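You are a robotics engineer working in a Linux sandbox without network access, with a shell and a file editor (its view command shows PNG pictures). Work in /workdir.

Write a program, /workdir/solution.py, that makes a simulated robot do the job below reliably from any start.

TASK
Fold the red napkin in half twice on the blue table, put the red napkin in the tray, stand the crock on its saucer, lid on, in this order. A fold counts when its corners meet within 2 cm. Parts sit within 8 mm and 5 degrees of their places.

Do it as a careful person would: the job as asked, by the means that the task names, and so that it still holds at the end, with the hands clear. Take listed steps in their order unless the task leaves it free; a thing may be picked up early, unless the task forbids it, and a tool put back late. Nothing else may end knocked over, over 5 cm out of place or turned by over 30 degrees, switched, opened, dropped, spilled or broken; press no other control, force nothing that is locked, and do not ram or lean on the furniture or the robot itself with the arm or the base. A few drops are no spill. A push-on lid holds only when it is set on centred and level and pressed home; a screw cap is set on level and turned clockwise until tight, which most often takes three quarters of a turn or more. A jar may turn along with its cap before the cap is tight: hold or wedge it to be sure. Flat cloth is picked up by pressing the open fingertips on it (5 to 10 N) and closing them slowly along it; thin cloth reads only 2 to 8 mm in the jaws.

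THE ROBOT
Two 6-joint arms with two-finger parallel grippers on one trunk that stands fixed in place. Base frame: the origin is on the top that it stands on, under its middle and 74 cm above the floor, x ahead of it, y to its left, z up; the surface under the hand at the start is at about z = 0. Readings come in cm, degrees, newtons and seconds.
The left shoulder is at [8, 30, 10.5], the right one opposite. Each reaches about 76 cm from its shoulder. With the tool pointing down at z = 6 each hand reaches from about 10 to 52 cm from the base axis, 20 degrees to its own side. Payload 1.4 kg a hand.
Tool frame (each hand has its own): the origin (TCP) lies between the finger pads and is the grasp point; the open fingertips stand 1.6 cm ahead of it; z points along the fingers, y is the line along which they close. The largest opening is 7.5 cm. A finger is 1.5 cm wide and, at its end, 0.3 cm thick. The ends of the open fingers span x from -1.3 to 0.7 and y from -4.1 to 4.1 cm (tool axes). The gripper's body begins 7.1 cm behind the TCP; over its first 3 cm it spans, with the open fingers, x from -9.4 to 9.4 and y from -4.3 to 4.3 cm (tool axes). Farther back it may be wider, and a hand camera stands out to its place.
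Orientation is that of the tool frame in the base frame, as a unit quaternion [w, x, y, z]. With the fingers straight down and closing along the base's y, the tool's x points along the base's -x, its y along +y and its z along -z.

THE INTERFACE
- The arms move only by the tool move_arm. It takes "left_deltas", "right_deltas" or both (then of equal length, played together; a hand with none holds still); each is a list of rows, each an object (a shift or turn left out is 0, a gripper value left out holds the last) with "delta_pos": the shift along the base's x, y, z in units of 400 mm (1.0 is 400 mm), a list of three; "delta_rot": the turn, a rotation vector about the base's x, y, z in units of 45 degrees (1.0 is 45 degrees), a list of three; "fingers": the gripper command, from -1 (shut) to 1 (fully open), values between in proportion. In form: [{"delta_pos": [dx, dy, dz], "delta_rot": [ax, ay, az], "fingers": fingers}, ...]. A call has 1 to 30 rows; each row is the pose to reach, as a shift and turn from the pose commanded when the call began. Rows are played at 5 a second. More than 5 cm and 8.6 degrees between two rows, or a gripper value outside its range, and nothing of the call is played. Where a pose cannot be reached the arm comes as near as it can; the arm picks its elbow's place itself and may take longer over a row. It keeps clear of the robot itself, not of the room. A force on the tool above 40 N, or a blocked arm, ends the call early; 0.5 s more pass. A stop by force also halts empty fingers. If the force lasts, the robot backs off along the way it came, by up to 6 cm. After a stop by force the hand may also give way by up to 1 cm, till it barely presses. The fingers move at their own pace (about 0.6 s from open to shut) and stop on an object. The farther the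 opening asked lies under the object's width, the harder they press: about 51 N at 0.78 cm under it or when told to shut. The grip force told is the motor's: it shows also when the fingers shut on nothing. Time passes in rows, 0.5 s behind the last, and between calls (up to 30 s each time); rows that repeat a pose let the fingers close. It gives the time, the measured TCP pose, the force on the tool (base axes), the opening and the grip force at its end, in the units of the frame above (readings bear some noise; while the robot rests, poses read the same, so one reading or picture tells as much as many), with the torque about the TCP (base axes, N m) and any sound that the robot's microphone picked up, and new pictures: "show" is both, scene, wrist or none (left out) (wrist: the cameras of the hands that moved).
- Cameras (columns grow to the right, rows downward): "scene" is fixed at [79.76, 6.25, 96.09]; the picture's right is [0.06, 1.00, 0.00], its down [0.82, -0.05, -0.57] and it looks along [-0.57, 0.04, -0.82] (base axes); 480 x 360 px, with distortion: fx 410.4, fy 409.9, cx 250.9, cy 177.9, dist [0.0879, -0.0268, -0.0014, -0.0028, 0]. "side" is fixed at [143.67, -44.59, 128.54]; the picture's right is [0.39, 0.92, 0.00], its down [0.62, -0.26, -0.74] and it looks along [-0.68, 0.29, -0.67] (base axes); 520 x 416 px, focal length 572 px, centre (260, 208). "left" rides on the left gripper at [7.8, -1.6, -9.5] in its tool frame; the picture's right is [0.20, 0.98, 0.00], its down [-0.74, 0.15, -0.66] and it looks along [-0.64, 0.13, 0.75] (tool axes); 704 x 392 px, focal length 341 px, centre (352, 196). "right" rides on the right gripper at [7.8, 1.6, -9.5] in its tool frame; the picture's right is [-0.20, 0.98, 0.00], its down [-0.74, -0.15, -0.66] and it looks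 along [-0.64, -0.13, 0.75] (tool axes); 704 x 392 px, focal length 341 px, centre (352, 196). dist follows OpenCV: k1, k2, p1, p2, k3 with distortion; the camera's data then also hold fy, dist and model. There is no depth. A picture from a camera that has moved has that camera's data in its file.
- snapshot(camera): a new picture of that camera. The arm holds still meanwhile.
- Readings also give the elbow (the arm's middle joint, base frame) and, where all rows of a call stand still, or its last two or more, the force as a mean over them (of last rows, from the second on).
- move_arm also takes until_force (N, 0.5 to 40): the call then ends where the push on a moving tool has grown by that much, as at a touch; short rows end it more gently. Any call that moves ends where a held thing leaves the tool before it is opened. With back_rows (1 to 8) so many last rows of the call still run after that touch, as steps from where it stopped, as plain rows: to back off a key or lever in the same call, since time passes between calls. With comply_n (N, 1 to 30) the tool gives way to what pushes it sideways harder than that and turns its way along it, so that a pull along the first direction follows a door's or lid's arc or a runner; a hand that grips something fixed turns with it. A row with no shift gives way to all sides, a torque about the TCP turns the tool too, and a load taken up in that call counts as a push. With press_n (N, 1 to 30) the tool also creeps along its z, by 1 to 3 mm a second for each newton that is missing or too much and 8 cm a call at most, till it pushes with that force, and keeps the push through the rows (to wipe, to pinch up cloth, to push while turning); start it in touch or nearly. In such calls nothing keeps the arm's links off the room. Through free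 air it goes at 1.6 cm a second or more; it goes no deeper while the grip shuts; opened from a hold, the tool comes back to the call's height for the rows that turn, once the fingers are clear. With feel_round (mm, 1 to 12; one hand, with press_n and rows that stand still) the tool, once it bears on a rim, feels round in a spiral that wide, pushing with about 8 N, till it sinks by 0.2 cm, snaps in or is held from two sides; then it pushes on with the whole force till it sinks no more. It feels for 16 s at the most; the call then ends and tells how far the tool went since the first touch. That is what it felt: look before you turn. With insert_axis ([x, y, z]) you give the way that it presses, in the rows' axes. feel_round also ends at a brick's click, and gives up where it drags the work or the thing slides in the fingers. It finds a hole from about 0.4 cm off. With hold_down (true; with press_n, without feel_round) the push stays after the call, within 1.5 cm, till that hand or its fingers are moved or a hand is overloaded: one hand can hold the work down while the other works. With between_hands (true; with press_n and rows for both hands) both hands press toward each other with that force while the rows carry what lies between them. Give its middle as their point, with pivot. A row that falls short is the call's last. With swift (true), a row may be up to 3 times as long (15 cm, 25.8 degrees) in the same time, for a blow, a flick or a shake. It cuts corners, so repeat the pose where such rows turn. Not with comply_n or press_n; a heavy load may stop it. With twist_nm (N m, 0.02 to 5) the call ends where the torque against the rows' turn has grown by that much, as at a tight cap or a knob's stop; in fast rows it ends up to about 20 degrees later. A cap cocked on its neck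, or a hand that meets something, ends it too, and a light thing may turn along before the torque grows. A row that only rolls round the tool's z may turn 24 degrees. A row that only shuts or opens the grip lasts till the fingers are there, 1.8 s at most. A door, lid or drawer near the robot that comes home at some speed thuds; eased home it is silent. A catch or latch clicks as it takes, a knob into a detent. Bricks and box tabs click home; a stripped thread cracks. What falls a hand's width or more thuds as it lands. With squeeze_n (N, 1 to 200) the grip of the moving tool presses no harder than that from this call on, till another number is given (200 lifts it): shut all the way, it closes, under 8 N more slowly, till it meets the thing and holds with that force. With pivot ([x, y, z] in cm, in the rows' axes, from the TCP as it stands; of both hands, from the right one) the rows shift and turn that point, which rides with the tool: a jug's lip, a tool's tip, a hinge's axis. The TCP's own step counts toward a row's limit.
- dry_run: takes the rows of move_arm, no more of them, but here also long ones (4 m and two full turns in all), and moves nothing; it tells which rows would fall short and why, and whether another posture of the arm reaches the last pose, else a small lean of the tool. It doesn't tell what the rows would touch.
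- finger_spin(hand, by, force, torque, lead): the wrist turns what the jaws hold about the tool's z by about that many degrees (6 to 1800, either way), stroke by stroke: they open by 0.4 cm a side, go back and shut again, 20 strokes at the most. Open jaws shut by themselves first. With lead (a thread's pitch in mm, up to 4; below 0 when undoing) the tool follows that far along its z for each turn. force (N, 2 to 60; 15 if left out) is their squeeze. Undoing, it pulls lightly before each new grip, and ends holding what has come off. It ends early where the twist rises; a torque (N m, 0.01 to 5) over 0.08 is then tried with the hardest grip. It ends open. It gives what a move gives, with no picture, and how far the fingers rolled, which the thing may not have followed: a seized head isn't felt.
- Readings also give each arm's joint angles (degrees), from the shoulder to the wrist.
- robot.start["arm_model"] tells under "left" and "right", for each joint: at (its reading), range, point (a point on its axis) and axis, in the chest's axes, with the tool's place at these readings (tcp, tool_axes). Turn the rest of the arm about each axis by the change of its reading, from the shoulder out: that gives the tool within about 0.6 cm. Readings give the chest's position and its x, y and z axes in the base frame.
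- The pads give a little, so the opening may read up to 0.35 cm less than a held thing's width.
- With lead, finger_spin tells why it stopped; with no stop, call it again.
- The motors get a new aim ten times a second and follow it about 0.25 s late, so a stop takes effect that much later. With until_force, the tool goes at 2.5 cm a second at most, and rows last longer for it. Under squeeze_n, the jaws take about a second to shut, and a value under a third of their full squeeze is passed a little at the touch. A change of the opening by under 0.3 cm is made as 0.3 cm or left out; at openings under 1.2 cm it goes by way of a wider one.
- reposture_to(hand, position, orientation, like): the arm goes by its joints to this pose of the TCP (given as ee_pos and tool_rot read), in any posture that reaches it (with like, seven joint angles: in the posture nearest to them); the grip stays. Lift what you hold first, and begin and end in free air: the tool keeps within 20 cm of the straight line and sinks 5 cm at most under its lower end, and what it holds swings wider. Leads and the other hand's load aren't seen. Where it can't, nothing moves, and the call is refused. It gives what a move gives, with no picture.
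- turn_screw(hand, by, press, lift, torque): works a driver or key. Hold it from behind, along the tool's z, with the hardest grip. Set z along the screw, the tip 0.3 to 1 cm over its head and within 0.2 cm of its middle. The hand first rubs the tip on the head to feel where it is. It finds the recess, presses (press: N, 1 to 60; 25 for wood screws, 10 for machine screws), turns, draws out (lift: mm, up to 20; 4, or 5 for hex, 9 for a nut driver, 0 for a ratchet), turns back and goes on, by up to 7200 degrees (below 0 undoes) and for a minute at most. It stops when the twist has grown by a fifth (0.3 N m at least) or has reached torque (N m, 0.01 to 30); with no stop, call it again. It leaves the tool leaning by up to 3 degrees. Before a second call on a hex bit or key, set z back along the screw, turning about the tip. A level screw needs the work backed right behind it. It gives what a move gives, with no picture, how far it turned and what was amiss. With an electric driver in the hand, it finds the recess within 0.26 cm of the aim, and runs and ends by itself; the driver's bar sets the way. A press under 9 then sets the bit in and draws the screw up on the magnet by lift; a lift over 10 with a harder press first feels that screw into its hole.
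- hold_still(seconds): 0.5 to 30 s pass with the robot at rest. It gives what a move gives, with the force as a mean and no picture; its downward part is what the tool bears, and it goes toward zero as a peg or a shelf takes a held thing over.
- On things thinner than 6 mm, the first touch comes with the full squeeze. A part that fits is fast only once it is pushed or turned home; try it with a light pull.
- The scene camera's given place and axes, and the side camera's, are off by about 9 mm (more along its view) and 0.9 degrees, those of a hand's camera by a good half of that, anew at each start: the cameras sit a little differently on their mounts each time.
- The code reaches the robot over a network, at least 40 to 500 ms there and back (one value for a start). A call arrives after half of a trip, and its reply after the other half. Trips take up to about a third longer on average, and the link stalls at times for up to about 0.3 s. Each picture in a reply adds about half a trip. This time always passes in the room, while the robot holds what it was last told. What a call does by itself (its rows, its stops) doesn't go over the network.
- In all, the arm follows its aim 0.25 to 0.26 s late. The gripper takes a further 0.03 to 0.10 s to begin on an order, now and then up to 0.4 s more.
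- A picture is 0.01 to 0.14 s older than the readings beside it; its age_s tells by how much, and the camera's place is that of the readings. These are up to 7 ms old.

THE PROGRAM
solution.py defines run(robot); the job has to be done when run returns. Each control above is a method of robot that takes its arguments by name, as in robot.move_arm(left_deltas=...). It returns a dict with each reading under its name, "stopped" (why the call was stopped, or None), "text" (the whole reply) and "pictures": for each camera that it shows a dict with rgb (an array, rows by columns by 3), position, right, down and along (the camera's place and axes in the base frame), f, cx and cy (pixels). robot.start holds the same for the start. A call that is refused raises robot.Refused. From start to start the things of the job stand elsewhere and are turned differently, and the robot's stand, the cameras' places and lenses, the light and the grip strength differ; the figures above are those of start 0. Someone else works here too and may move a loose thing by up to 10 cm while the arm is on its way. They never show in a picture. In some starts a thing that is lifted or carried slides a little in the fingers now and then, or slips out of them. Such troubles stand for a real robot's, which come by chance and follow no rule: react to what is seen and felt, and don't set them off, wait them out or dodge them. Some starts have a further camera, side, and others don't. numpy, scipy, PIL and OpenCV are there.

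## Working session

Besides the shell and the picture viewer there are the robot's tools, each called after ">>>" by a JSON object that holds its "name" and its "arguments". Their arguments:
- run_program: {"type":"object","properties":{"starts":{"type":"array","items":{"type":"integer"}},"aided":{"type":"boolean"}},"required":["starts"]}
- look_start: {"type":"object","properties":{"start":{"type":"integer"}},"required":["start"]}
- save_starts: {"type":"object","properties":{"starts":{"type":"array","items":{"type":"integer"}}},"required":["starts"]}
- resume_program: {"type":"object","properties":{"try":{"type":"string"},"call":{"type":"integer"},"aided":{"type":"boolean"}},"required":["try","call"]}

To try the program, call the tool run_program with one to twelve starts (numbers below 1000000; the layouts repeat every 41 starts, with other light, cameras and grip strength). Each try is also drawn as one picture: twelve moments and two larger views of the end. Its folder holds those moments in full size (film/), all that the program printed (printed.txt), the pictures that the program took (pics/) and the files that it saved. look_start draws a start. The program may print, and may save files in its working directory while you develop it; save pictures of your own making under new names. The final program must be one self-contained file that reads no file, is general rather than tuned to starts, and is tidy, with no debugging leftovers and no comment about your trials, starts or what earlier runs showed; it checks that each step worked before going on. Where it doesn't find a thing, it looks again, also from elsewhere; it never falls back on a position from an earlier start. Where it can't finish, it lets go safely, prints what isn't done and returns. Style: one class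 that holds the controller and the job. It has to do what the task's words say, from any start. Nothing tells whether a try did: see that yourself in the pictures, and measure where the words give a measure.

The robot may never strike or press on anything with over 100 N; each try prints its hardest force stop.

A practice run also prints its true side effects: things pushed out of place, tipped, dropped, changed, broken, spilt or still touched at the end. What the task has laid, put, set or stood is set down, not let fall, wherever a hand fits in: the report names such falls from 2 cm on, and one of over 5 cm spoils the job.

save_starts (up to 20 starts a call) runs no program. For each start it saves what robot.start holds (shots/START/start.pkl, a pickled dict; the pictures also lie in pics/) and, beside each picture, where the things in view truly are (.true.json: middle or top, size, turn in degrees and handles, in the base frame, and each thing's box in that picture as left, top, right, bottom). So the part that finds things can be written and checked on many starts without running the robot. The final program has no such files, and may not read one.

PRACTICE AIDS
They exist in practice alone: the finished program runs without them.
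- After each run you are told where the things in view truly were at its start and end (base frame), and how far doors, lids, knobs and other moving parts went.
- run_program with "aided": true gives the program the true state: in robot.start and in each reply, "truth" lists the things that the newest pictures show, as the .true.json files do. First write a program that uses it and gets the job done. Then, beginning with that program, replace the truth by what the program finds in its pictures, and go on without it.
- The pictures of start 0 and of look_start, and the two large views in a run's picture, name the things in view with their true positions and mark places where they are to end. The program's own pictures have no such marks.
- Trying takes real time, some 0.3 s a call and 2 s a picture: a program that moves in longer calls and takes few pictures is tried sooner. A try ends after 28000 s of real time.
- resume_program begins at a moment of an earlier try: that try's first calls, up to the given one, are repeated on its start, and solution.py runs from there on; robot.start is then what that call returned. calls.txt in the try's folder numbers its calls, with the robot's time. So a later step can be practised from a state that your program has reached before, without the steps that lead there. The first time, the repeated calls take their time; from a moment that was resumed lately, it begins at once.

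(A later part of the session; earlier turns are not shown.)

```bash
cd /workdir; cat dev/p3_cloth.py; cat dev/p8_job.py dev/main.py; cat dev/x35.py dev/xh.py
```

```text
# ---------------------------------------------------------------- the napkin

SIDE = 31.4
CELL, CELLS = 0.25, 320  # the grid on which the napkin is mapped
FAR, NEAR = (0, 3), (1, 2)  # the left and the right corner of a side
CHECK = 2.35  # from one stripe of its pattern to the next
HEMS = (-0.33, 0.88)  # how far the first stripe lies inside one edge, and inside the opposite one
NIP = 2.0  # how far inside its closed corner the quartered napkin is taken
Shape = namedtuple("Shape", "cells red rim area")  # the napkin as it lies, seen from above
Grip = namedtuple("Grip", "point turn way")  # where and how the fingers are set down, and the way into the cloth


def depth_map(mask):
    """How far each point of the coarse map lies inside a region; negative outside."""
    return (cv2.distanceTransform(mask, cv2.DIST_L2, 3) - cv2.distanceTransform(1 - mask, cv2.DIST_L2, 3)) * MAP_STEP - 1


def table_top(views):
    """The coarse map of how far each point lies inside the blue table's edge."""
    votes = sum(overhead(v, ("table",), 0)[0] * (1 if v["name"] in HANDS else 0.2) for v in views)
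    blue = cv2.morphologyEx((votes > 0.9).astype(np.uint8), cv2.MORPH_OPEN, np.ones((9, 9), np.uint8))
    count, labels, stats, _ = cv2.connectedComponentsWithStats(blue)
    cells = np.argwhere(labels == 1 + stats[1:, cv2.CC_STAT_AREA].argmax())[:, ::-1]
    top = cv2.fillConvexPoly(np.zeros_like(blue), cv2.convexHull(cells.astype(np.int32)), 1)
    return depth_map(top)


def distance_to(name, place, xy):
    """Level distance from points to a rigid thing; negative inside it."""
    if name in RIMS:
        return np.linalg.norm(xy - place[:2], axis=-1) - SIZES[name][0]
    local = np.abs((xy - place[:2]) @ turn(UP, place[2])[:2, :2]) - TRAY[0] - vec(1, -1) * place[3]
    return np.linalg.norm(np.maximum(local, 0), axis=-1) + np.minimum(local.max(-1), 0)


def cloth_evidence(view, points, hidden):
    """For a grid of points: how well the picture shows them as napkin, how well as bare table, and how red."""
    uv, depth = project(view, points)
    sight = view["at"] - points
    far = np.linalg.norm(sight, axis=2)
    t = sample(view["tints"], uv)
    seen = (sample(view["free"], uv) > 0) & (depth > 3) & (sight[..., 2] > 0.45 * far)
    for x, y, z, radius in hidden:
        along = np.clip(((vec(x, y, z) - points) * sight).sum(2) / far ** 2, 0, 1)
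        seen &= np.linalg.norm(points + along[..., None] * sight - vec(x, y, z), axis=2) > radius
    warmth = t[..., 0] - t[..., 1]
    red = (sample(view["is"]["red"], uv) > 0.5) & seen
    red = cv2.morphologyEx(red.astype(np.uint8), cv2.MORPH_OPEN, np.ones((2, 2), np.uint8))
    near_red = cv2.distanceTransform(1 - red, cv2.DIST_L2, 3) * CELL < 1.9
    cloth = seen & ((red > 0) | near_red & (warmth > 0.2) & (t[..., 1] > -0.29) & (t[..., 2] > -1.5))
    bare = seen & ~cloth & (t[..., 2] > -1.0)
    quality = view["f"] / far * (sight[..., 2] / far) ** 2
    return np.array([quality * cloth, quality * bare, t[..., 0]])


def silhouette(cloth, bare):
    """Mask of the largest patch where the evidence speaks for the napkin."""
    square = np.ones((3, 3), np.uint8)
    mask = cv2.morphologyEx((cloth > bare).astype(np.uint8), cv2.MORPH_CLOSE, square)
    mask = cv2.morphologyEx(ndimage.binary_fill_holes(mask).astype(np.uint8), cv2.MORPH_OPEN, square)
    count, labels, stats, _ = cv2.connectedComponentsWithStats(cv2.dilate(mask, square))
    return mask * (labels == 1 + stats[1:, cv2.CC_STAT_AREA].argmax()) if count > 1 else mask


def shape_of(xy, mask, red):
    contours = cv2.findContours(mask, cv2.RETR_EXTERNAL, cv2.CHAIN_APPROX_NONE)[0]
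    return Shape(xy[mask > 0], red[mask > 0], xy[0, 0] + CELL * np.vstack(contours)[:, 0, ::-1], mask.sum() * CELL ** 2)


def pointed(shape):
    """How far each point of the outline juts out: 0 on a straight edge and 1 at a square corner."""
    around = spatial.cKDTree(shape.cells).query_ball_point(shape.rim, 4.0, return_length=True) * CELL ** 2
    return np.clip(2 - around / (4 * math.pi), 0, 1)


def inward(shape, point):
    """The way from a point of the outline into the cloth."""
    return unit(shape.cells[np.linalg.norm(shape.cells - point, axis=1) < 5].mean(0) - point)


def nearest(points, point):
    return points[np.linalg.norm(points - point, axis=1).argmin()]


def corners(shape, ahead):
    """Corners of the four straight sides that fit the outline: far left, near left, near right, far right."""
    rim = shape.rim
    box = cv2.boxPoints(cv2.minAreaRect(rim.astype(np.float32))).astype(float)
    for reach in (2.5, 1.2, 0.7):
        lines = []
        for a, b in zip(box, np.roll(box, -1, 0)):
            along = unit(b - a)
            s, off = (rim - a) @ along, (rim - a) @ (-along[1], along[0])
            used = (s > 1) & (s < np.linalg.norm(b - a) - 1) & (np.abs(off) < reach)
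            if used.sum() > 12:
                fit = cv2.fitLine(rim[used].astype(np.float32), cv2.DIST_L1, 0, 0.01, 0.01)[:, 0].astype(float)
                if abs(fit[:2] @ along) > 0.95:
                    along, a = fit[:2], fit[2:]
            normal = vec(-along[1], along[0])
            normal *= np.sign(normal @ (a - box.mean(0)))
            lines.append([*normal, normal @ a + CELL / 2])
        lines = np.array(lines)
        box = np.array([np.linalg.lstsq(lines[[k - 1, k], :2], lines[[k - 1, k], 2], rcond=None)[0] for k in range(4)])
    box = box[np.argsort([heading(c - box.mean(0)) for c in box])]
    return np.roll(box, -np.argmax([unit(box[k] - box[(k + 1) % 4]) @ ahead[:2] for k in range(4)]), 0)


def sides(box):
    """Lengths of the left, near, right and far side."""
    return np.linalg.norm(box - np.roll(box, -1, 0), axis=1)


def blunt(shape, box):
    """How far the cloth falls short of each corner."""
    return np.array([np.linalg.norm(nearest(shape.rim, c) - c) for c in box])


def ragged(rim, box):
    """How far points of the outline stray from the four sides."""
    polygon = box.astype(np.float32)
    return np.percentile([abs(cv2.pointPolygonTest(polygon, (float(x), float(y)), True)) for x, y in rim], 98)


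def hems(shape, square):
    """How far the pattern's first stripe lies inside the left, near, right and far edge of the flat napkin."""
    fit = []
    for ends in zip(square, np.roll(square, -1, 0)):
        inside = (shape.cells - ends[0]) @ square_to(ends, square.mean(0) - ends[0])[1]
        weight = np.maximum(1 - np.abs(inside - 1.2 - CHECK) / CHECK, 0)
        fit.append(weight * (shape.red - weight @ shape.red / weight.sum()) @ np.cos(2 * np.pi * (inside - HEMS[0]) / CHECK))
    return np.array([HEMS[int(fit[k] < fit[k - 2])] for k in range(4)])


def top_corner(shape, corner, axes, hem):
    """The outermost place near a corner of the outline where the pattern runs as at a corner of the cloth; or None.

    The axes point along the two edges that meet there, and hem tells how far along each the first stripe lies.
    """
    def scan(image, kernel):
        return cv2.filter2D(image, -1, kernel.astype(np.float32), borderType=cv2.BORDER_CONSTANT)

    def mean(image):
        return ndimage.gaussian_filter(image * mask, 1.6 / CELL) / np.maximum(ndimage.gaussian_filter(mask, 1.6 / CELL), 1e-3)
    origin = nearest(shape.cells, corner) - 64 * CELL
    index = np.round((shape.cells - origin) / CELL).astype(int)
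    used = (np.abs(index - 64) <= 64).all(1)
    mask, red = np.zeros((2, 129, 129), np.float32)
    mask[tuple(index[used].T)], red[tuple(index[used].T)] = 1, shape.red[used]
    red -= mean(red)
    red *= mask / np.sqrt(mean(red ** 2) + 1e-4)
    fits = []
    for angle in range(-28, 29, 4):
        uv = CELL * (np.indices((65, 65)).transpose(1, 2, 0) - 32) @ turn(UP, angle)[:2, :2] @ axes.T
        stripes = np.clip(2.2 * np.cos(2 * np.pi * (uv - hem) / CHECK), -1, 1)
        checks = stripes.sum(2) + 0.35 * stripes.prod(2)
        bands = [((uv[..., e] - 0.15) // CHECK == row) & (np.abs(uv[..., 1 - e] - 1.5 - CHECK) < CHECK) for e in (0, 1) for row in (0, 1)]
        fits.append([scan(red, (checks - checks[band].mean()) * band / checks[band].std() / band.sum()) for band in bands])
        fits[-1].append(scan(1 - mask, (np.abs(uv - 3.15) < 2.85).all(2) * (uv.sum(2) > 2) * CELL ** 2))
    total = np.array(fits)[:, :4].mean(1)
    *bands, bare = np.take_along_axis(np.array(fits), total.argmax(0)[None, None], 0)[0]
    fit = np.min(bands, axis=0)
    peaks = (total.max(0) == ndimage.maximum_filter(total.max(0), 5)) & (fit > 0.45) & (bare < 0.5)
    found = (origin + CELL * np.argwhere(peaks) - corner) @ axes.T
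    merit = np.where((np.abs(found - 2) < 5).all(1), np.minimum(fit[peaks], 0.68) - 0.055 * found.sum(1), 0)
    return found[merit.argmax()] if merit.max(initial=0) > 0.25 else None


def misfit(shape, box, k, hem, size):
    """The top layer's corner at corner k of a napkin folded to this size, and its way to the corners beneath; or None."""
    axes = corner_axes(box, k)
    top = top_corner(shape, box[k], axes, hem)
    if top is None:
        return None
    # Where the outline is too long for the folds, the top layer sticks out and hides the corners beneath.
    hidden = np.maximum(np.linalg.norm(box[[3 - k, k ^ 1]] - box[k], axis=1) - size - 0.3 - np.maximum(top, 0), 0)
    return box[k] + top @ axes, (hidden + 0.2 - top) @ axes


def drift(before, after, point):
    """How well the pattern round a point is found again in a later picture, and how far it has shifted."""
    def patch(view, half):
        return sample(view["is"]["red"].astype(np.float32), project(view, plane(point - half, 0.1, (20 * half + 1,) * 2, 0.3))[0])
    fit = cv2.matchTemplate(patch(after, 10), patch(before, 5), cv2.TM_CCOEFF_NORMED)
    shift = 0.1 * np.array(np.unravel_index(fit.argmax(), fit.shape)) - 5
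    return fit.max() * (np.linalg.norm(shift) < 4.5), shift


def bezier(points, count):
    s = np.linspace(0, 1, count)[:, None, None]
    return sum(math.comb(3, k) * s ** k * (1 - s) ** (3 - k) * p for k, p in enumerate(points))


def trailing(paths, way, length):
    """Which way a thing points that is drawn along these paths and trails so far behind."""
    ways = [np.broadcast_to(way, paths[0].shape)]
    for step in np.diff(paths, axis=0):
        ahead = length * ways[-1] + step
        ways.append(ahead / np.linalg.norm(ahead, axis=-1, keepdims=True))
    return np.array(ways)


def diagonal(box, k):
    """The way from a corner into the cloth."""
    return unit(unit(box[k - 1] - box[k]) + unit(box[(k + 1) % 4] - box[k]))


def corner_axes(box, k):
    """Two directions, square to each other, along the sides from corner k to corner 3 - k and to its other neighbour."""
    middle = diagonal(box, k)
    return np.array([unit(middle + unit(edge - (edge @ middle) * middle)) for edge in box[[3 - k, k ^ 1]] - box[k]])


def border(box):
    """Points along the four sides."""
    return np.linspace(box, np.roll(box, -1, 0), 8, endpoint=False).reshape(-1, 2)


def square_to(ends, way):
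    """The direction of the side between two corners, and the one square to it that is nearest a way."""
    along = unit(ends[0] - ends[1])
    return np.array([along, unit(way - (way @ along) * along)])

    # ------------------------------------------------------------ the job

    def prepare(self):
        self.survey()
        self.make_room()

    def make_room(self):
        for name in self.plan_zone():
            self.make_way(name)
        self.disturbed = False

    def napkin(self, attempts=7):
        """Fold the napkin twice and put it in the tray; from the beginning again if a check fails."""
        for left in reversed(range(attempts)):
            try:
                return self.fold_and_store()
            except Unfinished:
                self.put_down()
                if not left:
                    raise
                self.search("napkin")

    def do(self):
        steps = [("finding the things", self.prepare),
                 ("folding the napkin and putting it in the tray", self.napkin),
                 ("standing the crock on its saucer", lambda: self.stack("crock", "saucer", WELL)),
                 ("putting the lid on", lambda: self.stack("lid", "crock", SEAT))]
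        try:
            while steps:
                steps[0][1]()
                steps.pop(0)
        except Unfinished as trouble:
            print(f"Stopped: {trouble}. Not done: {'; '.join(name for name, _ in steps)}.")
            self.put_down()
        self.swing(REST)


def run(robot):
    Job(robot).do()


def spy(j):
    """Logs the truth round strokes, tugs and measurements."""
    S = dict(ids=None, stage="", frame=None)
    plain = {n: getattr(j, n) for n in ("tug", "fold_once", "fold_again", "to_tray", "folded", "smooth", "second_fold", "carry", "spread", "trail")}
    plain["misfit"] = misfit

    def note(tag, look=True):
        if not j.truth or S["ids"] is None:
            return
        if look:
            j.look("scene")
        C = own(j)[S["ids"]]
        ev(j, "note", what=tag, **S)
        if S["stage"] == "doubled":
            F = square_to(C[[0, 3], :2], j.truth["red napkin"]["centre"][:2] - C[0, :2]) * [[-1], [1]]
            j.log("P", S["stage"], tag, meet(j)[0], np.round(np.r_[F @ (C[1] - C[0])[:2], C[1, 2], C[0, 2]], 1), np.round(np.r_[F @ (C[2] - C[3])[:2] * (-1, 1), C[2, 2], C[3, 2]], 1))
        elif S["frame"] is not None:
            j.log("P", S["stage"], tag, meet(j)[1], *[np.round(np.r_[S["frame"] @ (c - C[0])[:2], c[2] - C[0, 2]], 1) for c in C[1:]], "A z", C[0, 2], "top", j.truth["red napkin"]["top_z"])

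    def spread():
        S.update(ids=None, stage="", frame=None)
        return plain["spread"]()

    def fold_once(square, grips):
        if j.truth:
            S.update(ids=[int(np.linalg.norm(own(j)[:, :2] - c, axis=1).argmin()) for c in square], stage="doubled")
        r = plain["fold_once"](square, grips)
        note("folded")
        return r

    def second_fold(box, shifts):
        r = plain["second_fold"](box, shifts)
        if len(shifts) == 1 and S["ids"] and S["stage"] == "quartered" and r[3][0] == 0:
            S["ids"] = S["ids"][::-1]
        return r

    def fold_again(box, hems):
        S["stage"] = "quartered"
        return plain["fold_again"](box, hems)

    def to_tray(box, hem):
        S["stage"] = "tray"
        return plain["to_tray"](box, hem)

    def folded(guess, height):
        r = plain["folded"](guess, height)
        if S["stage"] != "doubled":
            S["frame"] = corner_axes(r[1], 0)
        note("mapped", False)
        return r

    def smooth(ends):
        if S["stage"] == "quartered":
            if S["frame"] is None:
                way = ends[0][1]
                side = vec(-way[1], way[0])
                S["frame"] = np.array([way, side * np.sign(side @ (j.truth["red napkin"]["centre"][:2] - own(j)[S["ids"][0], :2]))]) if j.truth else None
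            note("unstroked")
        plain["smooth"](ends)

    def carry(*a, **kw):
        if S["stage"] == "tray":
            note("pinched")
        return plain["carry"](*a, **kw)

    def tug(corner, shift, inner):
        j.log("P tug", S["stage"], shift)
        plain["tug"](corner, shift, inner)

    def spy_misfit(shape, box, k, hem, size):
        r = plain["misfit"](shape, box, k, hem, size)
        if j.truth:
            ev(j, "misfit", box=box, k=k, hem=hem, size=size, found=r, **S)
        j.log("P  misfit", k, None if r is None else -corner_axes(box, k) @ r[1], "sides", np.round(sides(box), 1), f"ragged {ragged(shape.rim, box):.1f}")
        return r
    globals()["misfit"] = spy_misfit
    for n, f in list(locals().items()):
        if n in plain and n != "misfit":
            setattr(j, n, f)
    play = j.play

    def timed(*a, **kw):
        if j.state["time"] > LIMIT:
            raise RuntimeError("time")
        return play(*a, **kw)
    j.play = timed


def experiment(j):
    spy(j)
    try:
        j.prepare()
        j.napkin(ATTEMPTS)
        print("done", round(j.state["time"]))
    except (Unfinished, RuntimeError) as e:
        print("stopped", e)




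def resume(j):
    import base64, zlib
    key = min(RESUME, key=lambda k: abs(k[0] - j.state["time"]) + abs(k[1] - j.state["left_ee_pos"][0]))
    d = RESUME[key]
    j.errors = {k: np.array(v) for k, v in d["errors"].items()}
    j.places = {k: None if v is None else np.array(v) for k, v in d["places"].items()}
    j.aim = {h: forward(h, np.array(q)) for h, q in d["aim"].items()}
    j.jaws = {h: 0.0 if j.width(h) < 1.2 else j.width(h) for h in HANDS}
    for k, v in d["zone"].items():
        setattr(j, k, np.array(v) if isinstance(v, list) else v)
    top = np.frombuffer(zlib.decompress(base64.b64decode(d["top"])), np.uint8).reshape(MAP_SHAPE).copy()
    j.inside = depth_map(top)
    pickle.dump(("zone", j.calls, dict(middle=j.middle, axes=j.axes, near=j.near, far=j.far, inside=j.inside)), j.trace)
    j.log("resume", d["name"], d["k"])
    return d["k"]


def own(j):
    return np.array(j.truth["red napkin"]["own_corners"])


def meet(j):
    C = own(j)
    D = np.linalg.norm(C[:, None] - C[None], axis=2)
    return round(float(min(max(D[0, 1], D[2, 3]), max(D[1, 2], D[3, 0]))), 1), round(float(D.max()), 1)


def ev(j, tag, **kw):
    pickle.dump(("ev", j.calls, tag, dict(kw, C=own(j), t=j.state["time"])), j.trace)
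    j.trace.flush()


def pairs(j, tag):
    C = own(j)
    m = meet(j)
    if m[1] < 12:
        b = C[:, 2].argmin()
        j.log("P", tag, m, *[np.round(c - C[0] * (1, 1, 0), 1) for c in C], "top", j.truth["red napkin"]["top_z"])
    else:
        ps = min(([(0, 1), (3, 2)], [(1, 2), (0, 3)]), key=lambda ps: sum(np.linalg.norm(C[a] - C[b]) for a, b in ps))
        j.log("P", tag, m, *[f"{a}-{b} {np.round(C[a, :2] - C[b, :2], 1)} z {C[a, 2]} {C[b, 2]} at {C[b, :2]}" for a, b in ps], "top", j.truth["red napkin"]["top_z"])
```

```bash
cd /workdir; cat dev/p4_base.py
```

```text
# ---------------------------------------------------------------- controller and job

class Unfinished(Exception):
    """A step of the job could not be done."""


REST = {"left": vec(20, -15, 65, 80, 0, 0), "right": vec(-20, -15, 65, 80, 0, 0)}
SWEEP = [vec(az, -10, 65, 82, 28 * way, 105 * way) for az, way in ((-10, -1), (30, 1), (70, -1), (-30, 1), (20, 0), (85, 1))]
HOME = joints("left", vec(39, 30, 11), DOWN)  # the posture at which the tool's place reads true
SPREAD = np.r_[0.4, 0.4, 0.4, 2.3, 1.3, 2.2, np.full(3, 0.38), np.full(3, 0.35), np.full(3, 0.17)]


class Job:
    def __init__(self, robot):
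        self.robot = robot
        self.state = robot.start
        self.errors = {h: np.zeros(15) for h in HANDS}
        self.errors.update(scene=np.zeros(6), side=np.zeros(6))
        self.aim = {h: self.reading(h) for h in HANDS}
        self.jaws = {h: 7.5 for h in HANDS}
        self.adrift = set()  # hands whose aim is known only roughly, since a row fell short
        self.holding = set()  # hands that have pinched the napkin and not let it go
        self.places = {}
        self.disturbed = False  # whether a thing has been moved since room for the napkin was chosen
        self.loose = None  # where the open corners of the folded napkin lie
        self.lookouts = {}
        self.blues = {}  # of each camera, the bluest colour in each of its pictures

    # ------------------------------------------------------------ moving

    def reading(self, hand):
        return vec(*self.state[hand + "_ee_pos"]), from_quat(self.state[hand + "_tool_rot"])

    def angles(self, hand):
        return joints(hand, *self.reading(hand))

    def pose(self, hand):
        return self.true(hand, self.angles(hand))

    def shift(self, hand, e):
        return forward(hand, HOME)[0] - forward(hand, HOME + e[:6])[0] + e[12:]

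    def true(self, hand, q, errors=None):
        """Where the tool truly is at these readings; the errors are of joints, camera mount and tool."""
        e = self.errors[hand] if errors is None else errors
        p, R = forward(hand, q + e[:6])
        return p + self.shift(hand, e), R

    def width(self, hand):
        return self.state[hand + "_width"]

    def posture(self, hand, p, R):
        """Joint readings that truly put the tool at p, turned as nearly to R as the arm reaches; or None."""
        offsets = self.errors[hand][:6]
        p = p - self.shift(hand, self.errors[hand])
        axis = np.cross(vec(*(p[:2] - BASE[hand]), 0), UP)
        for extra in sorted(np.arange(-70, 125, 1.5), key=abs):
            leaning = turn(axis, extra) @ R
            q = joints(hand, p, leaning)
            for _ in range(3):
                if abs(q[5]) > 113:
                    leaning = turn(leaning[:, 2], math.copysign(112, q[5]) - q[5]) @ leaning
                    q = joints(hand, p, leaning)
            if slack(q - offsets) > 0 and unhindered(hand, q):
                return q - offsets
        return None

    def command(self, hand, p, R):
        q = self.posture(hand, p, R)
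        if q is None:
            raise Unfinished("a place is out of reach")
        return q

    def exactly(self, hand, p, R, margin=1.0):
        """The arm's balls if it reaches this very pose, else None."""
        q = joints(hand, p - self.shift(hand, self.errors[hand]), R)
        if slack(q - self.errors[hand][:6]) > margin and unhindered(hand, q):
            return body(hand, q)
        return None

    def leeway(self, poses):
        """The least shift along x that brings all of these (hand, place, turn) into reach."""
        for x in sorted(np.arange(-15, 15.1, 1.5), key=lambda x: abs(x - 0.1)):
            if all(self.posture(hand, p + (x, 0, 0), R) is not None for hand, p, R in poses):
                return vec(x, 0, 0)
        raise Unfinished("a place is out of reach")

    def within_reach(self, hand, p, R):
        """This pose of an empty hand, shifted along x as far as need be, or else with the tool upright."""
        try:
            return p + self.leeway([(hand, p, R)]), R
        except Unfinished:
            R = tool(heading(p[:2] - BASE[hand]))
            return p + self.leeway([(hand, p, R)]), R

    def play(self, tracks, jaws=None, rest=0, **options):
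        """Send each hand through its joint angles, a row each; jaws gives openings in cm, one or one a row."""
        count = max(len(t) for t in tracks.values()) + rest
        for first in range(0, count, 30):
            rows, aim, widths = {}, {}, {}
            for hand, track in tracks.items():
                p0, R0 = self.aim[hand]
                opening = np.broadcast_to((jaws or {}).get(hand, self.jaws[hand]), count)
                rows[hand + "_deltas"] = []
                for k in range(first, min(count, first + 30)):
                    p, R = aim[hand] = forward(hand, track[min(k, len(track) - 1)])
                    widths[hand] = float(opening[k])
                    rows[hand + "_deltas"].append({"delta_pos": ((p - p0) / 40).tolist(),
                                                   "delta_rot": (rotvec(R @ R0.T) / 45).tolist(),
                                                   "fingers": min(1.0, widths[hand] / 3.75 - 1)})
            try:
                self.state = self.robot.move_arm(**rows, **options)
            except self.robot.Refused as refusal:
                raise Unfinished(f"a move was refused ({refusal})") from refusal
            self.aim.update(aim)
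            self.jaws.update(widths)
            if self.state["stopped"] or "out of reach" in self.state["text"]:
                for hand in tracks:
                    if self.state["stopped"] or "short by 0.0 cm" not in self.state["text"]:
                        self.aim[hand] = self.reading(hand)
                    else:
                        self.aim[hand] = self.aim[hand][0], self.reading(hand)[1]
                if not self.state["stopped"]:
                    self.adrift.update(tracks)
                return False
        return True

    def thin(self, routes, step):
        """Rows along finely sampled joint routes, none longer than step cm or the matching turn."""
        def resampled(route, marks, way):
            return np.array([np.interp(marks, way, joint) for joint in np.transpose(route)]).T
        routes = {h: resampled(r, np.arange(2 * len(r) - 1) / 2, range(len(r))) for h, r in routes.items()}
        lengths = []
        for hand, route in routes.items():
            poses = [forward(hand, q) for q in route]
            lengths.append([max(np.linalg.norm(b[0] - a[0]) / step,
                                np.linalg.norm(rotvec(b[1] @ a[1].T)) / max(7.5, 1.65 * step))
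                            for a, b in zip(poses, poses[1:])])
        way = np.r_[0, np.cumsum(np.max(lengths, axis=0) + 1e-6)]
        marks = np.linspace(0, way[-1], math.ceil(way[-1]) + 1)[1:]
        return {h: resampled(r, marks, way) for h, r in routes.items()}

    def aimed(self, hand):
        return joints(hand, *self.aim[hand])

    def route(self, hand, goal):
        """Joint angles on the way to these, with the hand kept up."""
        route = np.linspace(self.aimed(hand), goal, 21)
        floor = min(forward(hand, route[0])[0][2], forward(hand, goal)[0][2], 14)
        for q in route[1:-1]:
            while forward(hand, q)[0][2] < floor and q[1] > -30:
                q[1] -= 1
        return route

    def swing(self, goals, jaws=None, step=8.0, **options):
        """Go by the joints to these angles, with empty hands; by way of their rest if the arms would come close."""
        left, right = (self.route(h, goals.get(h, self.aimed(h)))[2:-2:2] for h in HANDS)
        idle = [h for h in HANDS if h not in self.holding]
        if idle and min(gap(body("left", a), body("right", b)) for a, b in zip(left, right)) < APART - 1:
            self.play(self.thin({h: self.route(h, REST[h]) for h in idle}, step), swift=True)
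        return self.play(self.thin({h: self.route(h, q) for h, q in goals.items()}, step), jaws, swift=step > 4.6, **options)

    def rest(self, *hands):
        """Take empty hands out of the way."""
        if any(np.abs(self.aimed(h) - REST[h]).max() > 0.1 for h in hands):
            self.swing({h: REST[h] for h in hands})
        for hand in self.adrift.intersection(hands):
            p, R = self.aim[hand] = forward(hand, REST[hand])
            self.state = self.robot.reposture_to(hand=hand, position=p.tolist(), orientation=to_quat(R),
                                                 like=self.state[hand + "_joint angles"])
            self.adrift.remove(hand)

    def glide(self, ways, jaws=None, step=4.0, **options):
        """Take each hand in straight lines through its list of true poses."""
        routes = {}
        for hand, way in ways.items():
            way = [self.true(hand, self.aimed(hand))] + list(way)
            route = [self.aimed(hand)]
            for (p0, R0), (p1, R1) in zip(way, way[1:]):
                spin = rotvec(R1 @ R0.T)
                for s in np.linspace(0, 1, 9)[1:]:
                    R = Rotation.from_rotvec(spin * s, degrees=True).as_matrix() @ R0
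                    q = self.posture(hand, p0 + (p1 - p0) * s, R)
                    route.append(route[-1] if q is None else q)
            routes[hand] = route
        return self.play(self.thin(routes, step), jaws, **options)

    def settle(self, goals, within=0.15, tries=3):
        """Take out what the soft joints lag behind these true poses."""
        for _ in range(tries):
            tracks = {}
            for hand, (p, R) in goals.items():
                q = self.posture(hand, p, R)
                if q is not None and np.linalg.norm(self.pose(hand)[0] - p) > within:
                    tracks[hand] = [self.aimed(hand) + np.clip(q - self.angles(hand), -2, 2)]
                    tracks[hand][0][3] = min(tracks[hand][0][3], 87.0)
            if not tracks or not self.play(tracks):
                break

    def hold(self, jaws, rows=1, **options):
        return self.play({h: [self.aimed(h)] * rows for h in jaws}, jaws, **options)

    # ------------------------------------------------------------ seeing

    def placed(self, view, errors=None):
        """The view with its camera where it truly was."""
        e = self.errors[view["name"]] if errors is None else errors
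        if view["name"] in HANDS:
            p, R = self.true(view["name"], view["q"], e)
            at, axes = self.mount(view["name"], e)
            return dict(view, at=p + R @ at, axes=axes @ R.T)
        spin = Rotation.from_rotvec(e[3:], degrees=True).as_matrix()
        return dict(view, at=view["given"][0] + e[:3], axes=view["given"][1] @ spin.T)

    def mount(self, hand, errors=None):
        e = self.errors[hand] if errors is None else errors
        return CAMERA_AT[hand] + e[6:9], CAMERA_AXES[hand] @ Rotation.from_rotvec(e[9:12], degrees=True).as_matrix().T

    def view(self, name, picture):
        rgb = np.asarray(picture["rgb"])
        smooth = cv2.GaussianBlur(rgb.astype(np.float32), (0, 0), 0.8)
        view = {"name": name, "rgb": rgb, "f": picture["f"], "fy": picture.get("fy", picture["f"]),
                "cx": picture["cx"], "cy": picture["cy"], "dist": picture.get("dist"),
                "given": (vec(*picture["position"]), np.array([picture["right"], picture["down"], picture["along"]])),
                "colours": log_colours(rgb), "warm": smooth[..., 0] - smooth[..., 2], "free": np.ones(rgb.shape[:2], np.uint8)}
        self.blues.setdefault(name, []).append(bluest(view["colours"]))
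        self.paint(view)
        if name in HANDS:
            view["q"], view["width"] = self.angles(name), self.width(name)
            view["free"] = unhidden(*self.mount(name), view["width"], 7 if self.errors[name].any() else 20)
        return self.placed(view)

    def paint(self, view):
        """Tell the materials in a picture by comparison with the table, the bluest thing in its camera's first pictures."""
        seen, known = bluest(view["colours"]), max(self.blues[view["name"]][:5], key=blueness)
        view["tints"] = view["colours"] - (seen if abs(blueness(seen - known)) < 0.1 else known)
        view["is"] = materials(view["tints"])

    def look(self, name):
        return self.view(name, self.robot.snapshot(camera=name)["pictures"][name])

    def lookout_table(self, hand):
        """Random postures at base angle 0 from which the hand camera looks downward."""
        if hand not in self.lookouts:
            rng = np.random.default_rng(0)
            rows = []
            for q in rng.uniform([0, -28, 32, 55, -55, -112], [0, 65, 125, 82, 55, 112], (4000, 6)):
                p, R = forward(hand, q)
                at, axes = p + R @ CAMERA_AT[hand], CAMERA_AXES[hand] @ R.T
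                if p[2] > 13 and at[2] > 17 and axes[2, 2] < -0.45 and p[0] > 16:
                    rows.append((q, at - vec(*BASE[hand], 0), axes, p[2]))
            self.lookouts[hand] = [np.array(column) for column in zip(*rows)]
        return self.lookouts[hand]

    def lookout(self, hand, points, width, unlike=(), other=None, above=13):
        """Joint angles from which the hand camera shows these points best."""
        qs, at, axes, height = self.lookout_table(hand)
        free = unhidden(*self.mount(hand), width, 18)
        free[:14], free[-14:], free[:, :14], free[:, -14:] = 0, 0, 0, 0
        local = points[::1 + len(points) // 24] - vec(*BASE[hand], 0)
        ranked = []
        for az in np.clip(heading(local.mean(0)) + np.arange(-30, 31, 10), -95, 95):
            sight = (local @ turn(UP, az))[None] - at[:, None]
            d = sight @ axes.transpose(0, 2, 1)
            uv = (vec(352, 196) + 340.7 * d[..., :2] / np.maximum(d[..., 2:], 0.5)).astype(int)
            seen = free[np.clip(uv[..., 1], 0, 391), np.clip(uv[..., 0], 0, 703)]
            far = np.linalg.norm(sight, axis=2)
            merit = (seen * np.minimum(1, 30 / far) * (sight[..., 2] / far) ** 2).mean(1) * seen.mean(1) ** 2
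            q = qs + vec(az, 0, 0, 0, 0, 0)
            score = merit * np.exp(-np.abs(q - self.aimed(hand)).max(1) / 400) * (height > above)
            for used in unlike:
                score = score * step_up(np.abs(q - used).max(1), 0, 110)
            order = np.argsort(-score)
            ranked += [(score[i], q[i]) for i in np.r_[order[:40], order[40:600:8]]]
        others = body(OTHER[hand], self.aimed(OTHER[hand]) if other is None else other)
        for score, q in sorted(ranked, key=lambda r: -r[0]):
            way = np.linspace(q, self.aimed(hand), 7)[:5]
            if all(gap(body(hand, on_way), others) > APART + 1 and unhindered(hand, on_way) for on_way in way):
                return q - self.errors[hand][:6]
        return REST[hand]

    # ------------------------------------------------------------ finding the things, and the arms' errors

    def visit(self, goals, width=7.5):
        """Pictures from the hand cameras at these joint angles."""
        self.swing(goals, {h: width for h in goals}, step=9.0, rest=1)
        return [self.look(h) for h in goals]

    def find_things(self, views):
        taken = []
        for name, room in (("tray", 15), ("saucer", 8), ("lid", 7), ("crock", 7), ("napkin", 0)):
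            self.places[name] = spot(views, name, taken)
            if self.places[name] is not None:
                taken.append((self.places[name], room))
        return len(taken) == 5

    def survey(self):
        """Find every thing, and fit the errors of joints and cameras to the things' outlines."""
        views = [self.view(n, p) for n, p in self.state["pictures"].items()]
        self.glide({h: [(self.pose(h)[0] + 5 * UP, turn(self.pose(h)[1][:, 1], -15) @ self.pose(h)[1])] for h in HANDS})
        for k, posture in enumerate(SWEEP):
            views += self.visit({h: posture * MIRROR[h] for h in HANDS})
            if k in (1, 2):
                views += [self.look(n) for n in ("scene", "side") if n in self.robot.start["pictures"]]
            for view in views if k else ():
                self.paint(view)
            if k and self.find_things(views):
                break
        else:
            raise Unfinished("not found: " + ", ".join(n for n, p in self.places.items() if p is None))
        self.calibrate(views, (30, 14, 7))
        used = {h: [v["q"] for v in views if v["name"] == h] for h in HANDS}
        for k in range(4):
            goals = {}
            for hand in HANDS:
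                near = sorted(STUFF, key=lambda n: np.linalg.norm(self.places[n][:2] - BASE[hand]))
                near = [n for n in near if np.linalg.norm(self.places[n][:2] - BASE[hand]) < 48] or near[:1]
                name = near[k % len(near)]
                goals[hand] = self.lookout(hand, outline(name, self.places[name])[::4], 7.5, used[hand][1:],
                                           goals.get(OTHER[hand], REST[OTHER[hand]]))
                used[hand].append(goals[hand])
            views += self.visit(goals)
        self.calibrate(views, (14, 7, 4))
        self.inside = table_top([self.placed(v) for v in views])

    def spotted(self, views, name):
        """A thing's rough place in these pictures, away from the other things; or None."""
        others = [n for n in STUFF if n != name and name != "napkin"]
        return spot(views, name, [(self.places[n], 15 if n == "tray" else 4) for n in others])

    def search(self, name):
        """Look round the table for a thing whose place is not known any more."""
        self.rest(*HANDS)
        views = [self.look("scene")]
        for posture in SWEEP:
            views += self.visit({h: posture * MIRROR[h] for h in HANDS}, 0.0)
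            found = self.spotted(views, name)
            if found is not None:
                self.places[name] = found
                return
        raise Unfinished(f"the {name} is not to be seen")

    def watch(self, view, names=STUFF):
        """Follow the rigid things that a picture of the scene shows away from their places; which they are."""
        moved = []
        for name in names:
            found = measure([view], name, self.places[name])
            rough = self.spotted([view], name) if found is None else None
            found = found if rough is None else measure([view], name, rough)
            if found is not None and 1.5 < np.linalg.norm((found - self.places[name])[:2]) < 13:
                self.places[name] = found
                moved.append(name)
        self.disturbed |= bool(moved)
        return moved

    def calibrate(self, views, reaches):
        """Least squares over the errors of arms and cameras and the places of the rigid things."""
        names = list(self.errors) + list(STUFF)
        value = lambda n: self.errors[n] if n in self.errors else self.places[n]
        ends = np.cumsum([len(value(n)) for n in names])
        part = {n: np.arange(end - len(value(n)), end) for n, end in zip(names, ends)}
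        x = np.concatenate([value(n) for n in names])
        mean, spread = x.copy(), np.full(len(x), 3.0)
        for n in self.errors:
            mean[part[n]], spread[part[n]] = 0, SPREAD if n in HANDS else 0.6
        spread[[part[n][2] for n in RIMS]] = 0.01
        tips = {(h, side): [] for h in HANDS for side in (-1, 1)}
        for view in views:
            if view["name"] in HANDS and view["width"] > 7.3:
                for side, uv in view.setdefault("tips", fingertips(view)).items():
                    tips[view["name"], side].append(uv)

        def tip_misfit(hand, side, uv):
            def misfit(x):
                at, axes = self.mount(hand, x[part[hand]])
                return (project(dict(HAND_LENS, at=at, axes=axes), tip_point(side, 7.5))[0] - uv) / 1.2
            return misfit, part[hand][6:12], 99.0, 1.0

        def rim_misfit(view, reach):
            now = self.placed(view, x[part[view["name"]]])
            seen = {n: rim_edges(now, n, x[part[n]], reach if view["name"] in HANDS else reach / 2) for n in STUFF}
            seen = {n: s for n, s in seen.items() if len(s[0]) > 7}

            def misfit(x):
                now = self.placed(view, x[part[view["name"]]])
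                return np.concatenate([((project(now, outline(n, x[part[n]])[k])[0] - uv) * normal).sum(1)
                                       for n, (k, uv, normal) in seen.items()])
            count = sum(len(s[0]) for s in seen.values())
            noise = 1.5 if view["name"] in HANDS else 0.7
            return misfit, np.concatenate([part[n] for n in [view["name"], *seen]]), reach / 3, \
                min(1, 10 / count) / noise ** 2 if count else 0

        for reach in reaches:
            terms = [tip_misfit(h, side, np.median(uv, axis=0)) for (h, side), uv in tips.items() if uv]
            terms += [t for t in (rim_misfit(v, reach) for v in views) if t[3]]
            slopes = [np.transpose([(f(x + 0.01 * (np.arange(len(x)) == i)) - f(x)) * 100 for i in used])
                      for f, used, _, _ in terms]
            for _ in range(6):
                H, g = np.diag(spread ** -2), (x - mean) / spread ** 2
                for (f, used, scale, weight), J in zip(terms, slopes):
                    r = f(x)
                    w = weight / (1 + (r / scale) ** 2)
                    H[np.ix_(used, used)] += J.T @ (J * w[:, None])
                    g[used] += J.T @ (w * r)
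                x = x - np.linalg.solve(H, g)
        for n in names:
            value(n)[:] = x[part[n]]
```

```bash
cd /workdir; cat dev/p7_crock.py; cat dev/dev_tail.py; cat dev/build.sh tmp/v.sh
```

```text
    # ------------------------------------------------------------ the crockery

    def locate(self, name, hand):
        """Measure from close by where a rigid thing stands, looking for it if it has left its place; the picture that shows it."""
        used, views = [], []
        for _ in range(6):
            place = self.places[name]
            used.append(self.lookout(hand, outline(name, place)[::4], 0.0, used))
            views += self.visit({hand: used[-1]}, 0.0)
            found = measure(views[-1:], name, place)
            if found is not None and np.linalg.norm(found[:2] - place[:2]) < 1.5:
                self.places[name] = found
                return views[-1]
            if found is None:
                views.append(self.look("scene"))
                found = self.spotted(views, name)
            if found is not None:
                self.places[name] = found
            elif len(used) == 3:
                self.search(name)
        raise Unfinished(f"the {name} is not to be seen")

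    def grasp(self, name, hand, side, lean, yaw, place):
        """The tool's pose on the crock's rim or the lid's knob, when its foot is at a place."""
        aside, height, depth = GRASPS[name][:3]
        R = tool(heading(place[:2] - BASE[hand]) + yaw, lean)
        # The fingers widen to one side, and the crock's round wall centres itself on them.
        wider = abs(aside) / 5 * (0.82 - lean / 40) * unit(R[:, 0] * (1, 1, 0))
        return place + height * UP + side * aside * R[:, 1] - depth * R[:, 2] + wider, R

    def way_over(self, name, hand, start, goal):
        """A way round the arm's base from above one place to above another, just high enough to pass the other things."""
        polar = [(np.linalg.norm(p[:2] - BASE[hand]), heading(p[:2] - BASE[hand])) for p in (start, goal)]
        count = 2 + int(np.linalg.norm(goal[:2] - start[:2]) / 2.5)
        way = np.array([vec(*BASE[hand], 0) + r * turn(UP, a)[:, 0] for r, a in np.linspace(*polar, count)])
        for other in STUFF:
            if other != name:
                top = self.places[other][2] + SIZES[other][1] if other in SIZES else TRAY[1]
                passing = distance_to(other, self.places[other], way[:, :2]) < SIZES[name][0] + 3.5
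                way[:, 2] = np.maximum(way[:, 2], top * passing)
        return way + 1.8 * UP

    def plan_move(self, name, start, goal):
        """Hand, side of the rim, lean and first and last yaw with which a thing gets to a goal upright; or None."""
        others = [[*self.places[n][:2], self.places[n][2] + z, r] for n, z, r in (("crock", 2, 6.5), ("lid", 0, 4.5))
                  if n != name and np.linalg.norm(self.places[n][:2] - start[:2]) > 3]

        def fits(yaw, place):
            balls = self.exactly(hand, *self.grasp(name, hand, side, lean, yaw, place), margin=2.5)
            return balls is not None and gap(balls, rested) > APART and (not others or gap(balls[6:-1], np.array(others)) > 0.3)
        for hand in sorted(HANDS, key=lambda h: max(np.linalg.norm(p[:2] - BASE[h]) for p in (start, goal))):
            rested, way = body(OTHER[hand], REST[OTHER[hand]]), self.way_over(name, hand, start, goal)
            for lean in (0, 5, 10, 15, 20, 25, 30, 35, 40, 45, -10, -20):
                options = []
                for side in (1, -1):
                    first, last = ([yaw for yaw in range(-100, 101, 20) if all(fits(yaw, p + z * UP) for z in (-1, 4))]
                                   for p in (start, goal))
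                    options += [(abs(a - b) + abs(a) + abs(b), side, a, b) for a in first for b in last]
                for _, side, a, b in sorted(options)[:40]:
                    if all(map(fits, np.linspace(a, b, len(way)), way)):
                        return hand, side, lean, a, b
        return None

    def move(self, name, goal, base=None):
        """Take the crock or the lid and set its foot down at a goal, perhaps on a base; False if it was missed or lost."""
        plan = self.plan_move(name, self.places[name], goal)
        if plan is None:
            raise Unfinished(f"the {name} cannot be reached")
        hand, side, lean, first, last = plan
        opening, thinnest = GRASPS[name][3:]
        pose = lambda place, yaw=first: self.grasp(name, hand, side, lean, yaw, place)
        held = lambda: self.holds(hand) and self.width(hand) > thinnest
        start, placed = self.places[name], False
        self.swing({OTHER[hand]: REST[OTHER[hand]], hand: self.command(hand, *self.within_reach(hand, *pose(start + 9 * UP)))},
                   {hand: opening})
        self.glide({hand: [pose(start + 4.2 * UP)]}, step=2.5)
        self.settle({hand: pose(start + 4.2 * UP)}, tries=2)
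        seen = measure([self.look(hand)], name, start)
        if not self.watch(self.look("scene")) and (seen is None or np.linalg.norm(seen - start) < 1.5):
            start = start if seen is None else seen
            self.settle({hand: pose(start + 4.2 * UP)})
            if self.nudge({hand: -4.2 * UP}, step=1.0):
                self.settle({hand: pose(start)}, tries=2)
                self.hold({hand: 0}, 2)
        if held():
            way = self.way_over(name, hand, start, goal)
            self.glide({hand: [pose(way[0])]}, step=1.5)
            self.settle({hand: pose(way[0])}, within=0.4, tries=2)
            sag = (self.true(hand, self.aimed(hand))[0][2] - self.pose(hand)[0][2]) * UP
            poses = [pose(p + sag, yaw) for p, yaw in zip(way, np.linspace(first, last, len(way)))]
            if held() and self.glide({hand: poses[1:]}, step=2.2) and held():
                if base and self.watch(self.look("scene"), [base]):
                    goal = vec(*self.places[base][:2], goal[2])
                    self.glide({hand: [pose(vec(*goal[:2], way[-1][2]) + sag, last)]}, step=2.2)
                self.set_down(name, hand, lambda place: pose(place, last), goal, way[-1][2])
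                self.places[name], placed = np.array(goal), True
        self.hold({hand: opening})
        self.nudge({hand: 4 * UP})
        p, R = self.pose(hand)
        self.glide({hand: [self.within_reach(hand, p + 5 * UP, R)]})
        return placed

    def set_down(self, name, hand, pose, goal, height):
        """From above the goal: see how the thing sits in the fingers, centre it and lower it till it stands."""
        over = goal + 1.6 * UP
        self.nudge({hand: (over[2] - height) * UP}, step=1.0)
        self.settle({hand: pose(over)})
        seen = measure([self.look(hand)], name, over + self.pose(hand)[0] - pose(over)[0])
        if seen is not None and (1.2 if name == "crock" else 0) < np.linalg.norm(seen - over) < 2.5:
            self.settle({hand: (self.pose(hand)[0] + (over - seen) * (1, 1, 0), pose(over)[1])}, within=0.1)
        self.nudge({hand: -2.5 * UP}, step=0.4, rest=1)

    def nearer_hand(self, name):
        return min(HANDS, key=lambda h: np.linalg.norm(self.places[name][:2] - BASE[h]))

    def stack(self, name, base, rise):
        """Set one thing centred on another, its foot so much higher."""
        for _ in range(6):
            if np.linalg.norm((self.places[name] - self.places[base])[:2]) > 5:
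                self.locate(base, self.nearer_hand(base))
                self.locate(name, self.nearer_hand(name))
            goal = self.places[base] + rise * UP
            if self.plan_move(name, self.places[name], goal) is None:
                reach = lambda xy: np.linalg.norm(xy - BASE[self.nearer_hand(base)], axis=2)
                self.park(name, lambda xy: np.abs(reach(xy) - 38), goal)
                self.locate(name, self.nearer_hand(name))
            placed = self.move(name, goal, base)
            view = self.locate(name, self.nearer_hand(name))
            under = measure([view], base, self.places[base]) if base == "saucer" else None
            if under is not None and np.linalg.norm(under - self.places[base]) < 2:
                self.places[base] = under
            if placed and np.linalg.norm((self.places[name] - self.places[base])[:2]) < 0.5:
                return
        raise Unfinished(f"the {name} is not centred on the {base}")

    def park(self, name, cost, goal=None):
        """Stand the crock or the lid at a free place of little cost, from which it gets on to a goal if one is given."""
        xy, room = self.room([n for n in STUFF if n != name])
        cost = cost(xy) + 0.3 * np.linalg.norm(xy - self.places[name][:2], axis=2) + 6 * np.maximum(SIZES[name][0] + 3 - room, 0)
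        free = [vec(*p, 0) for p in xy.reshape(-1, 2)[np.argsort(cost.ravel())[:3000:40]]]
        for _ in range(4):
            self.locate(name, self.nearer_hand(name))
            place = next((p for p in free if self.plan_move(name, self.places[name], p)
                          and (goal is None or self.plan_move(name, p, goal))), None)
            if place is None or self.move(name, place):
                return

    def make_way(self, name):
        """Stand the crock or the lid clear of the napkin and of where that is to be laid out."""
        def cost(xy):
            beside = np.abs((xy - self.middle[:2]) @ self.axes[:2, :2]).max(2) - SIDE / 2 - 3
            apart = np.linalg.norm(xy - self.places["napkin"][:2], axis=2) - 11
            return 6 * np.maximum(SIZES[name][0] + 3 - np.minimum(beside, apart), 0)
        self.park(name, cost)


import pickle, time, traceback, os
np.set_printoptions(precision=2, suppress=True, linewidth=200)
NAMES = {"saucer": "saucer", "lid": "crock lid", "crock": "soup crock", "tray": "tray", "napkin": "red napkin"}


class Spy:
    """Passes calls on to the robot and notes what comes back."""
    def __init__(self, robot, job):
        self._r, self._j, self.start, self.Refused = robot, job, robot.start, robot.Refused

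    def __getattr__(self, name):
        def call(**kw):
            r = getattr(self._r, name)(**kw)
            self._j.note(name, kw, r)
            return r
        return call


def brief(x):
    if isinstance(x, np.ndarray):
        return str(np.round(x, 1).tolist()) if x.size < 10 else "..."
    if isinstance(x, dict) and "rgb" in x:
        return "view"
    if isinstance(x, dict):
        return "{" + " ".join(f"{k[0]}:{brief(v)}" for k, v in x.items()) + "}"
    if isinstance(x, Shape):
        return f"shape{x.area:.0f}"
    if isinstance(x, (tuple, list)):
        return "(" + " ".join(brief(v) for v in x if not (isinstance(v, np.ndarray) and v.shape == (3, 3))) + ")"
    if isinstance(x, float):
        return f"{x:.2f}"
    return "" if callable(x) else str(x)


class Dev(Job):
    def __init__(self, robot):
        self.truth, self.calls, self.shots, self.t0, self.depth = {}, 0, 0, time.time(), 0
        self.logf = open("log.txt", "w")
        self.trace = open("trace.pkl", "wb")
        super().__init__(Spy(robot, self))
        self.calls = -1
        self.note("start", {}, robot.start)

    def note(self, name, kw, r):
        self.calls += 1
        for t in r.get("truth") or []:
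            old = self.truth.get(t["name"])
            if old and t["name"] in ("saucer", "crock lid", "soup crock", "tray") and np.linalg.norm(np.subtract(old["centre"], t["centre"])) > 0.25:
                self.log("   moved", t["name"], old["centre"], t["centre"], "tilt", t["tilt"])
            self.truth[t["name"]] = t
        if name not in ("snapshot", "start"):
            extra = [l[:220] for l in r["text"].split("\n") if not l.startswith(("left_", "right_", "time", "chest", "left joints", "right joints", "stops so far"))]
            if extra:
                self.log("   !", name, extra)
            if "left_ee_pos" in r:
                pickle.dump(("move", self.calls, {h: self.aimed(h) for h in HANDS}, {k: v for k, v in r.items() if k not in ("pictures", "text")}), self.trace)

    def log(self, *a):
        print(f"[{self.calls} {self.state['time']:.0f}s]" + " " * self.depth, *a, file=self.logf, flush=True)

    def view(self, name, picture):
        v = super().view(name, picture)
        pickle.dump(("view", self.calls, name, {k: x for k, x in picture.items() if k != "rgb"}, {k: x for k, x in self.state.items() if k not in ("pictures", "text")},
                     {k: x.copy() for k, x in self.errors.items()}, {k: None if x is None else np.array(x) for k, x in self.places.items()}, dict(self.truth)), self.trace)
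        self.trace.flush()
        v["call"] = self.calls
        return v

    def say(self, h, tag=""):
        p, R = self.pose(h)
        self.log(tag, h, p, "lag", self.reading(h)[0] - self.aim[h][0], "F", self.state.get(h + "_mean force", self.state[h + "_force"]), "w", self.width(h))

    def nap(self, tag=""):
        t = self.truth.get("red napkin")
        if t:
            C = np.array(t["own_corners"])
            d = lambda a, b: round(float(np.linalg.norm(C[a] - C[b])), 1)
            self.log("   nap", tag, t["own_corners"], t["lies_open"], t["top_z"], "sides", d(0, 1), d(2, 3), "|", d(1, 2), d(3, 0), "diag", d(0, 2), d(1, 3))
            return C

    def report_places(self):
        self.log("errors", self.errors["left"], self.errors["right"])
        if self.truth:
            self.log("place err", *[f"{n} {self.places[n][:2] - self.truth[NAMES[n]]['centre'][:2]}" for n in STUFF], "yaw", self.places["tray"][2])

    def survey(self):
        super().survey()
        self.report_places()

    def plan_zone(self):
        r = super().plan_zone()
        self.log("zone", self.middle, heading(self.axes[:, 0]), self.near, r)
        pickle.dump(("zone", self.calls, dict(middle=self.middle, axes=self.axes, near=self.near, far=self.far, inside=self.inside)), self.trace)
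        return r

    def map_napkin(self, hands, guess, matters=None, **kw):
        shape = super().map_napkin(hands, guess, matters, **kw)
        box = corners(shape, self.axes[:, 0])
        self.log(f"map area {shape.area:.0f}", "box", brief(box), "sides", sides(box), "blunt", blunt(shape, box), f"ragged {ragged(shape.rim, box):.2f}")
        self.nap()
        pickle.dump(("shape", self.calls, tuple(shape), self.truth.get("red napkin")), self.trace)
        return shape

    def pinch(self, grips, opening, *a, **kw):
        spots = super().pinch(grips, opening, *a, **kw)
        for h in grips:
            R = grips[h][1]
            self.log("pinch", h, brief(grips[h][0]), "at", spots[h], "op", opening, "y", brief(R[:, 1]), "z", brief(R[:, 2]), "w", self.width(h), offs(self, h))
        return spots

    def let_go(self, hands, *a):
        self.log("let_go", {h: brief(self.tip(h)) for h in hands}); self.nap("held")
        return super().let_go(hands, *a)

    def locate(self, name, hand):
        view = super().locate(name, hand); p = self.places[name]
        t = self.truth.get(NAMES[name])
        self.log("locate", name, hand, p, *(["err", p[:2] - t["centre"][:2], "foot", t["foot_top_z"], "tilt", t["tilt"]] if t else []))
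        return view

    def watch(self, *a):
        moved = super().watch(*a)
        if moved:
            self.log("WATCH", {n: self.places[n] for n in moved})
        return moved

    def set_down(self, name, hand, *a):
        self.look(hand)
        super().set_down(name, hand, *a)
        self.say(hand, "down")
        t = self.truth.get(NAMES[name])
        if t:
            self.log("down", t["centre"], t["foot_top_z"], t["tilt"])


def traced(name):
    inner = getattr(Dev, name)

    def call(self, *a, **kw):
        self.log(">", name, *map(brief, a))
        self.depth += 1
        try:
            r = inner(self, *a, **kw)
        except Unfinished as e:
            self.log("X", name, e)
            raise
        finally:
            self.depth -= 1
        if r is not None:
            self.log("<", name, brief(r))
        return r
    setattr(Dev, name, call)


for _n in ("spread", "open_out", "draw_out", "lay_out", "take_side", "shove", "smooth", "fold_once", "square_up", "fold_again", "to_tray", "put_down", "stack", "move", "make_way", "lay", "park"):
    if hasattr(Dev, _n):
        traced(_n)


def offs(j, h):
    if "red napkin" not in j.truth:
        return ""
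    d = np.linalg.norm(np.array(j.truth["red napkin"]["own_corners"]) - j.tip(h), axis=1)
    return f"corner {d.argmin()} at {d.min():.1f}"


def run(robot):
    job = Dev(robot)
    try:
        experiment(job)
    except Exception:
        job.log(traceback.format_exc())
        print("EXC")
    job.log("real", round(time.time() - job.t0))
#!/bin/bash
# build.sh [experiment file]: without an argument the final program
cd /workdir/dev
if [ -z "$1" ]; then cat p[0-9]*.py main.py > ../solution.py; else cat p[0-9]*.py dev_tail.py res.py xh.py "$1" > ../solution.py; fi
python3 -m py_compile ../solution.py && date
cd /tmp && python3 -c "import sys; sys.path.insert(0,'/workdir'); import solution; print('import ok')"
#!/bin/bash
cd /workdir; cp dev/$1 dev/xv.py; echo "$2" >> dev/xv.py; dev/build.sh xv.py
```

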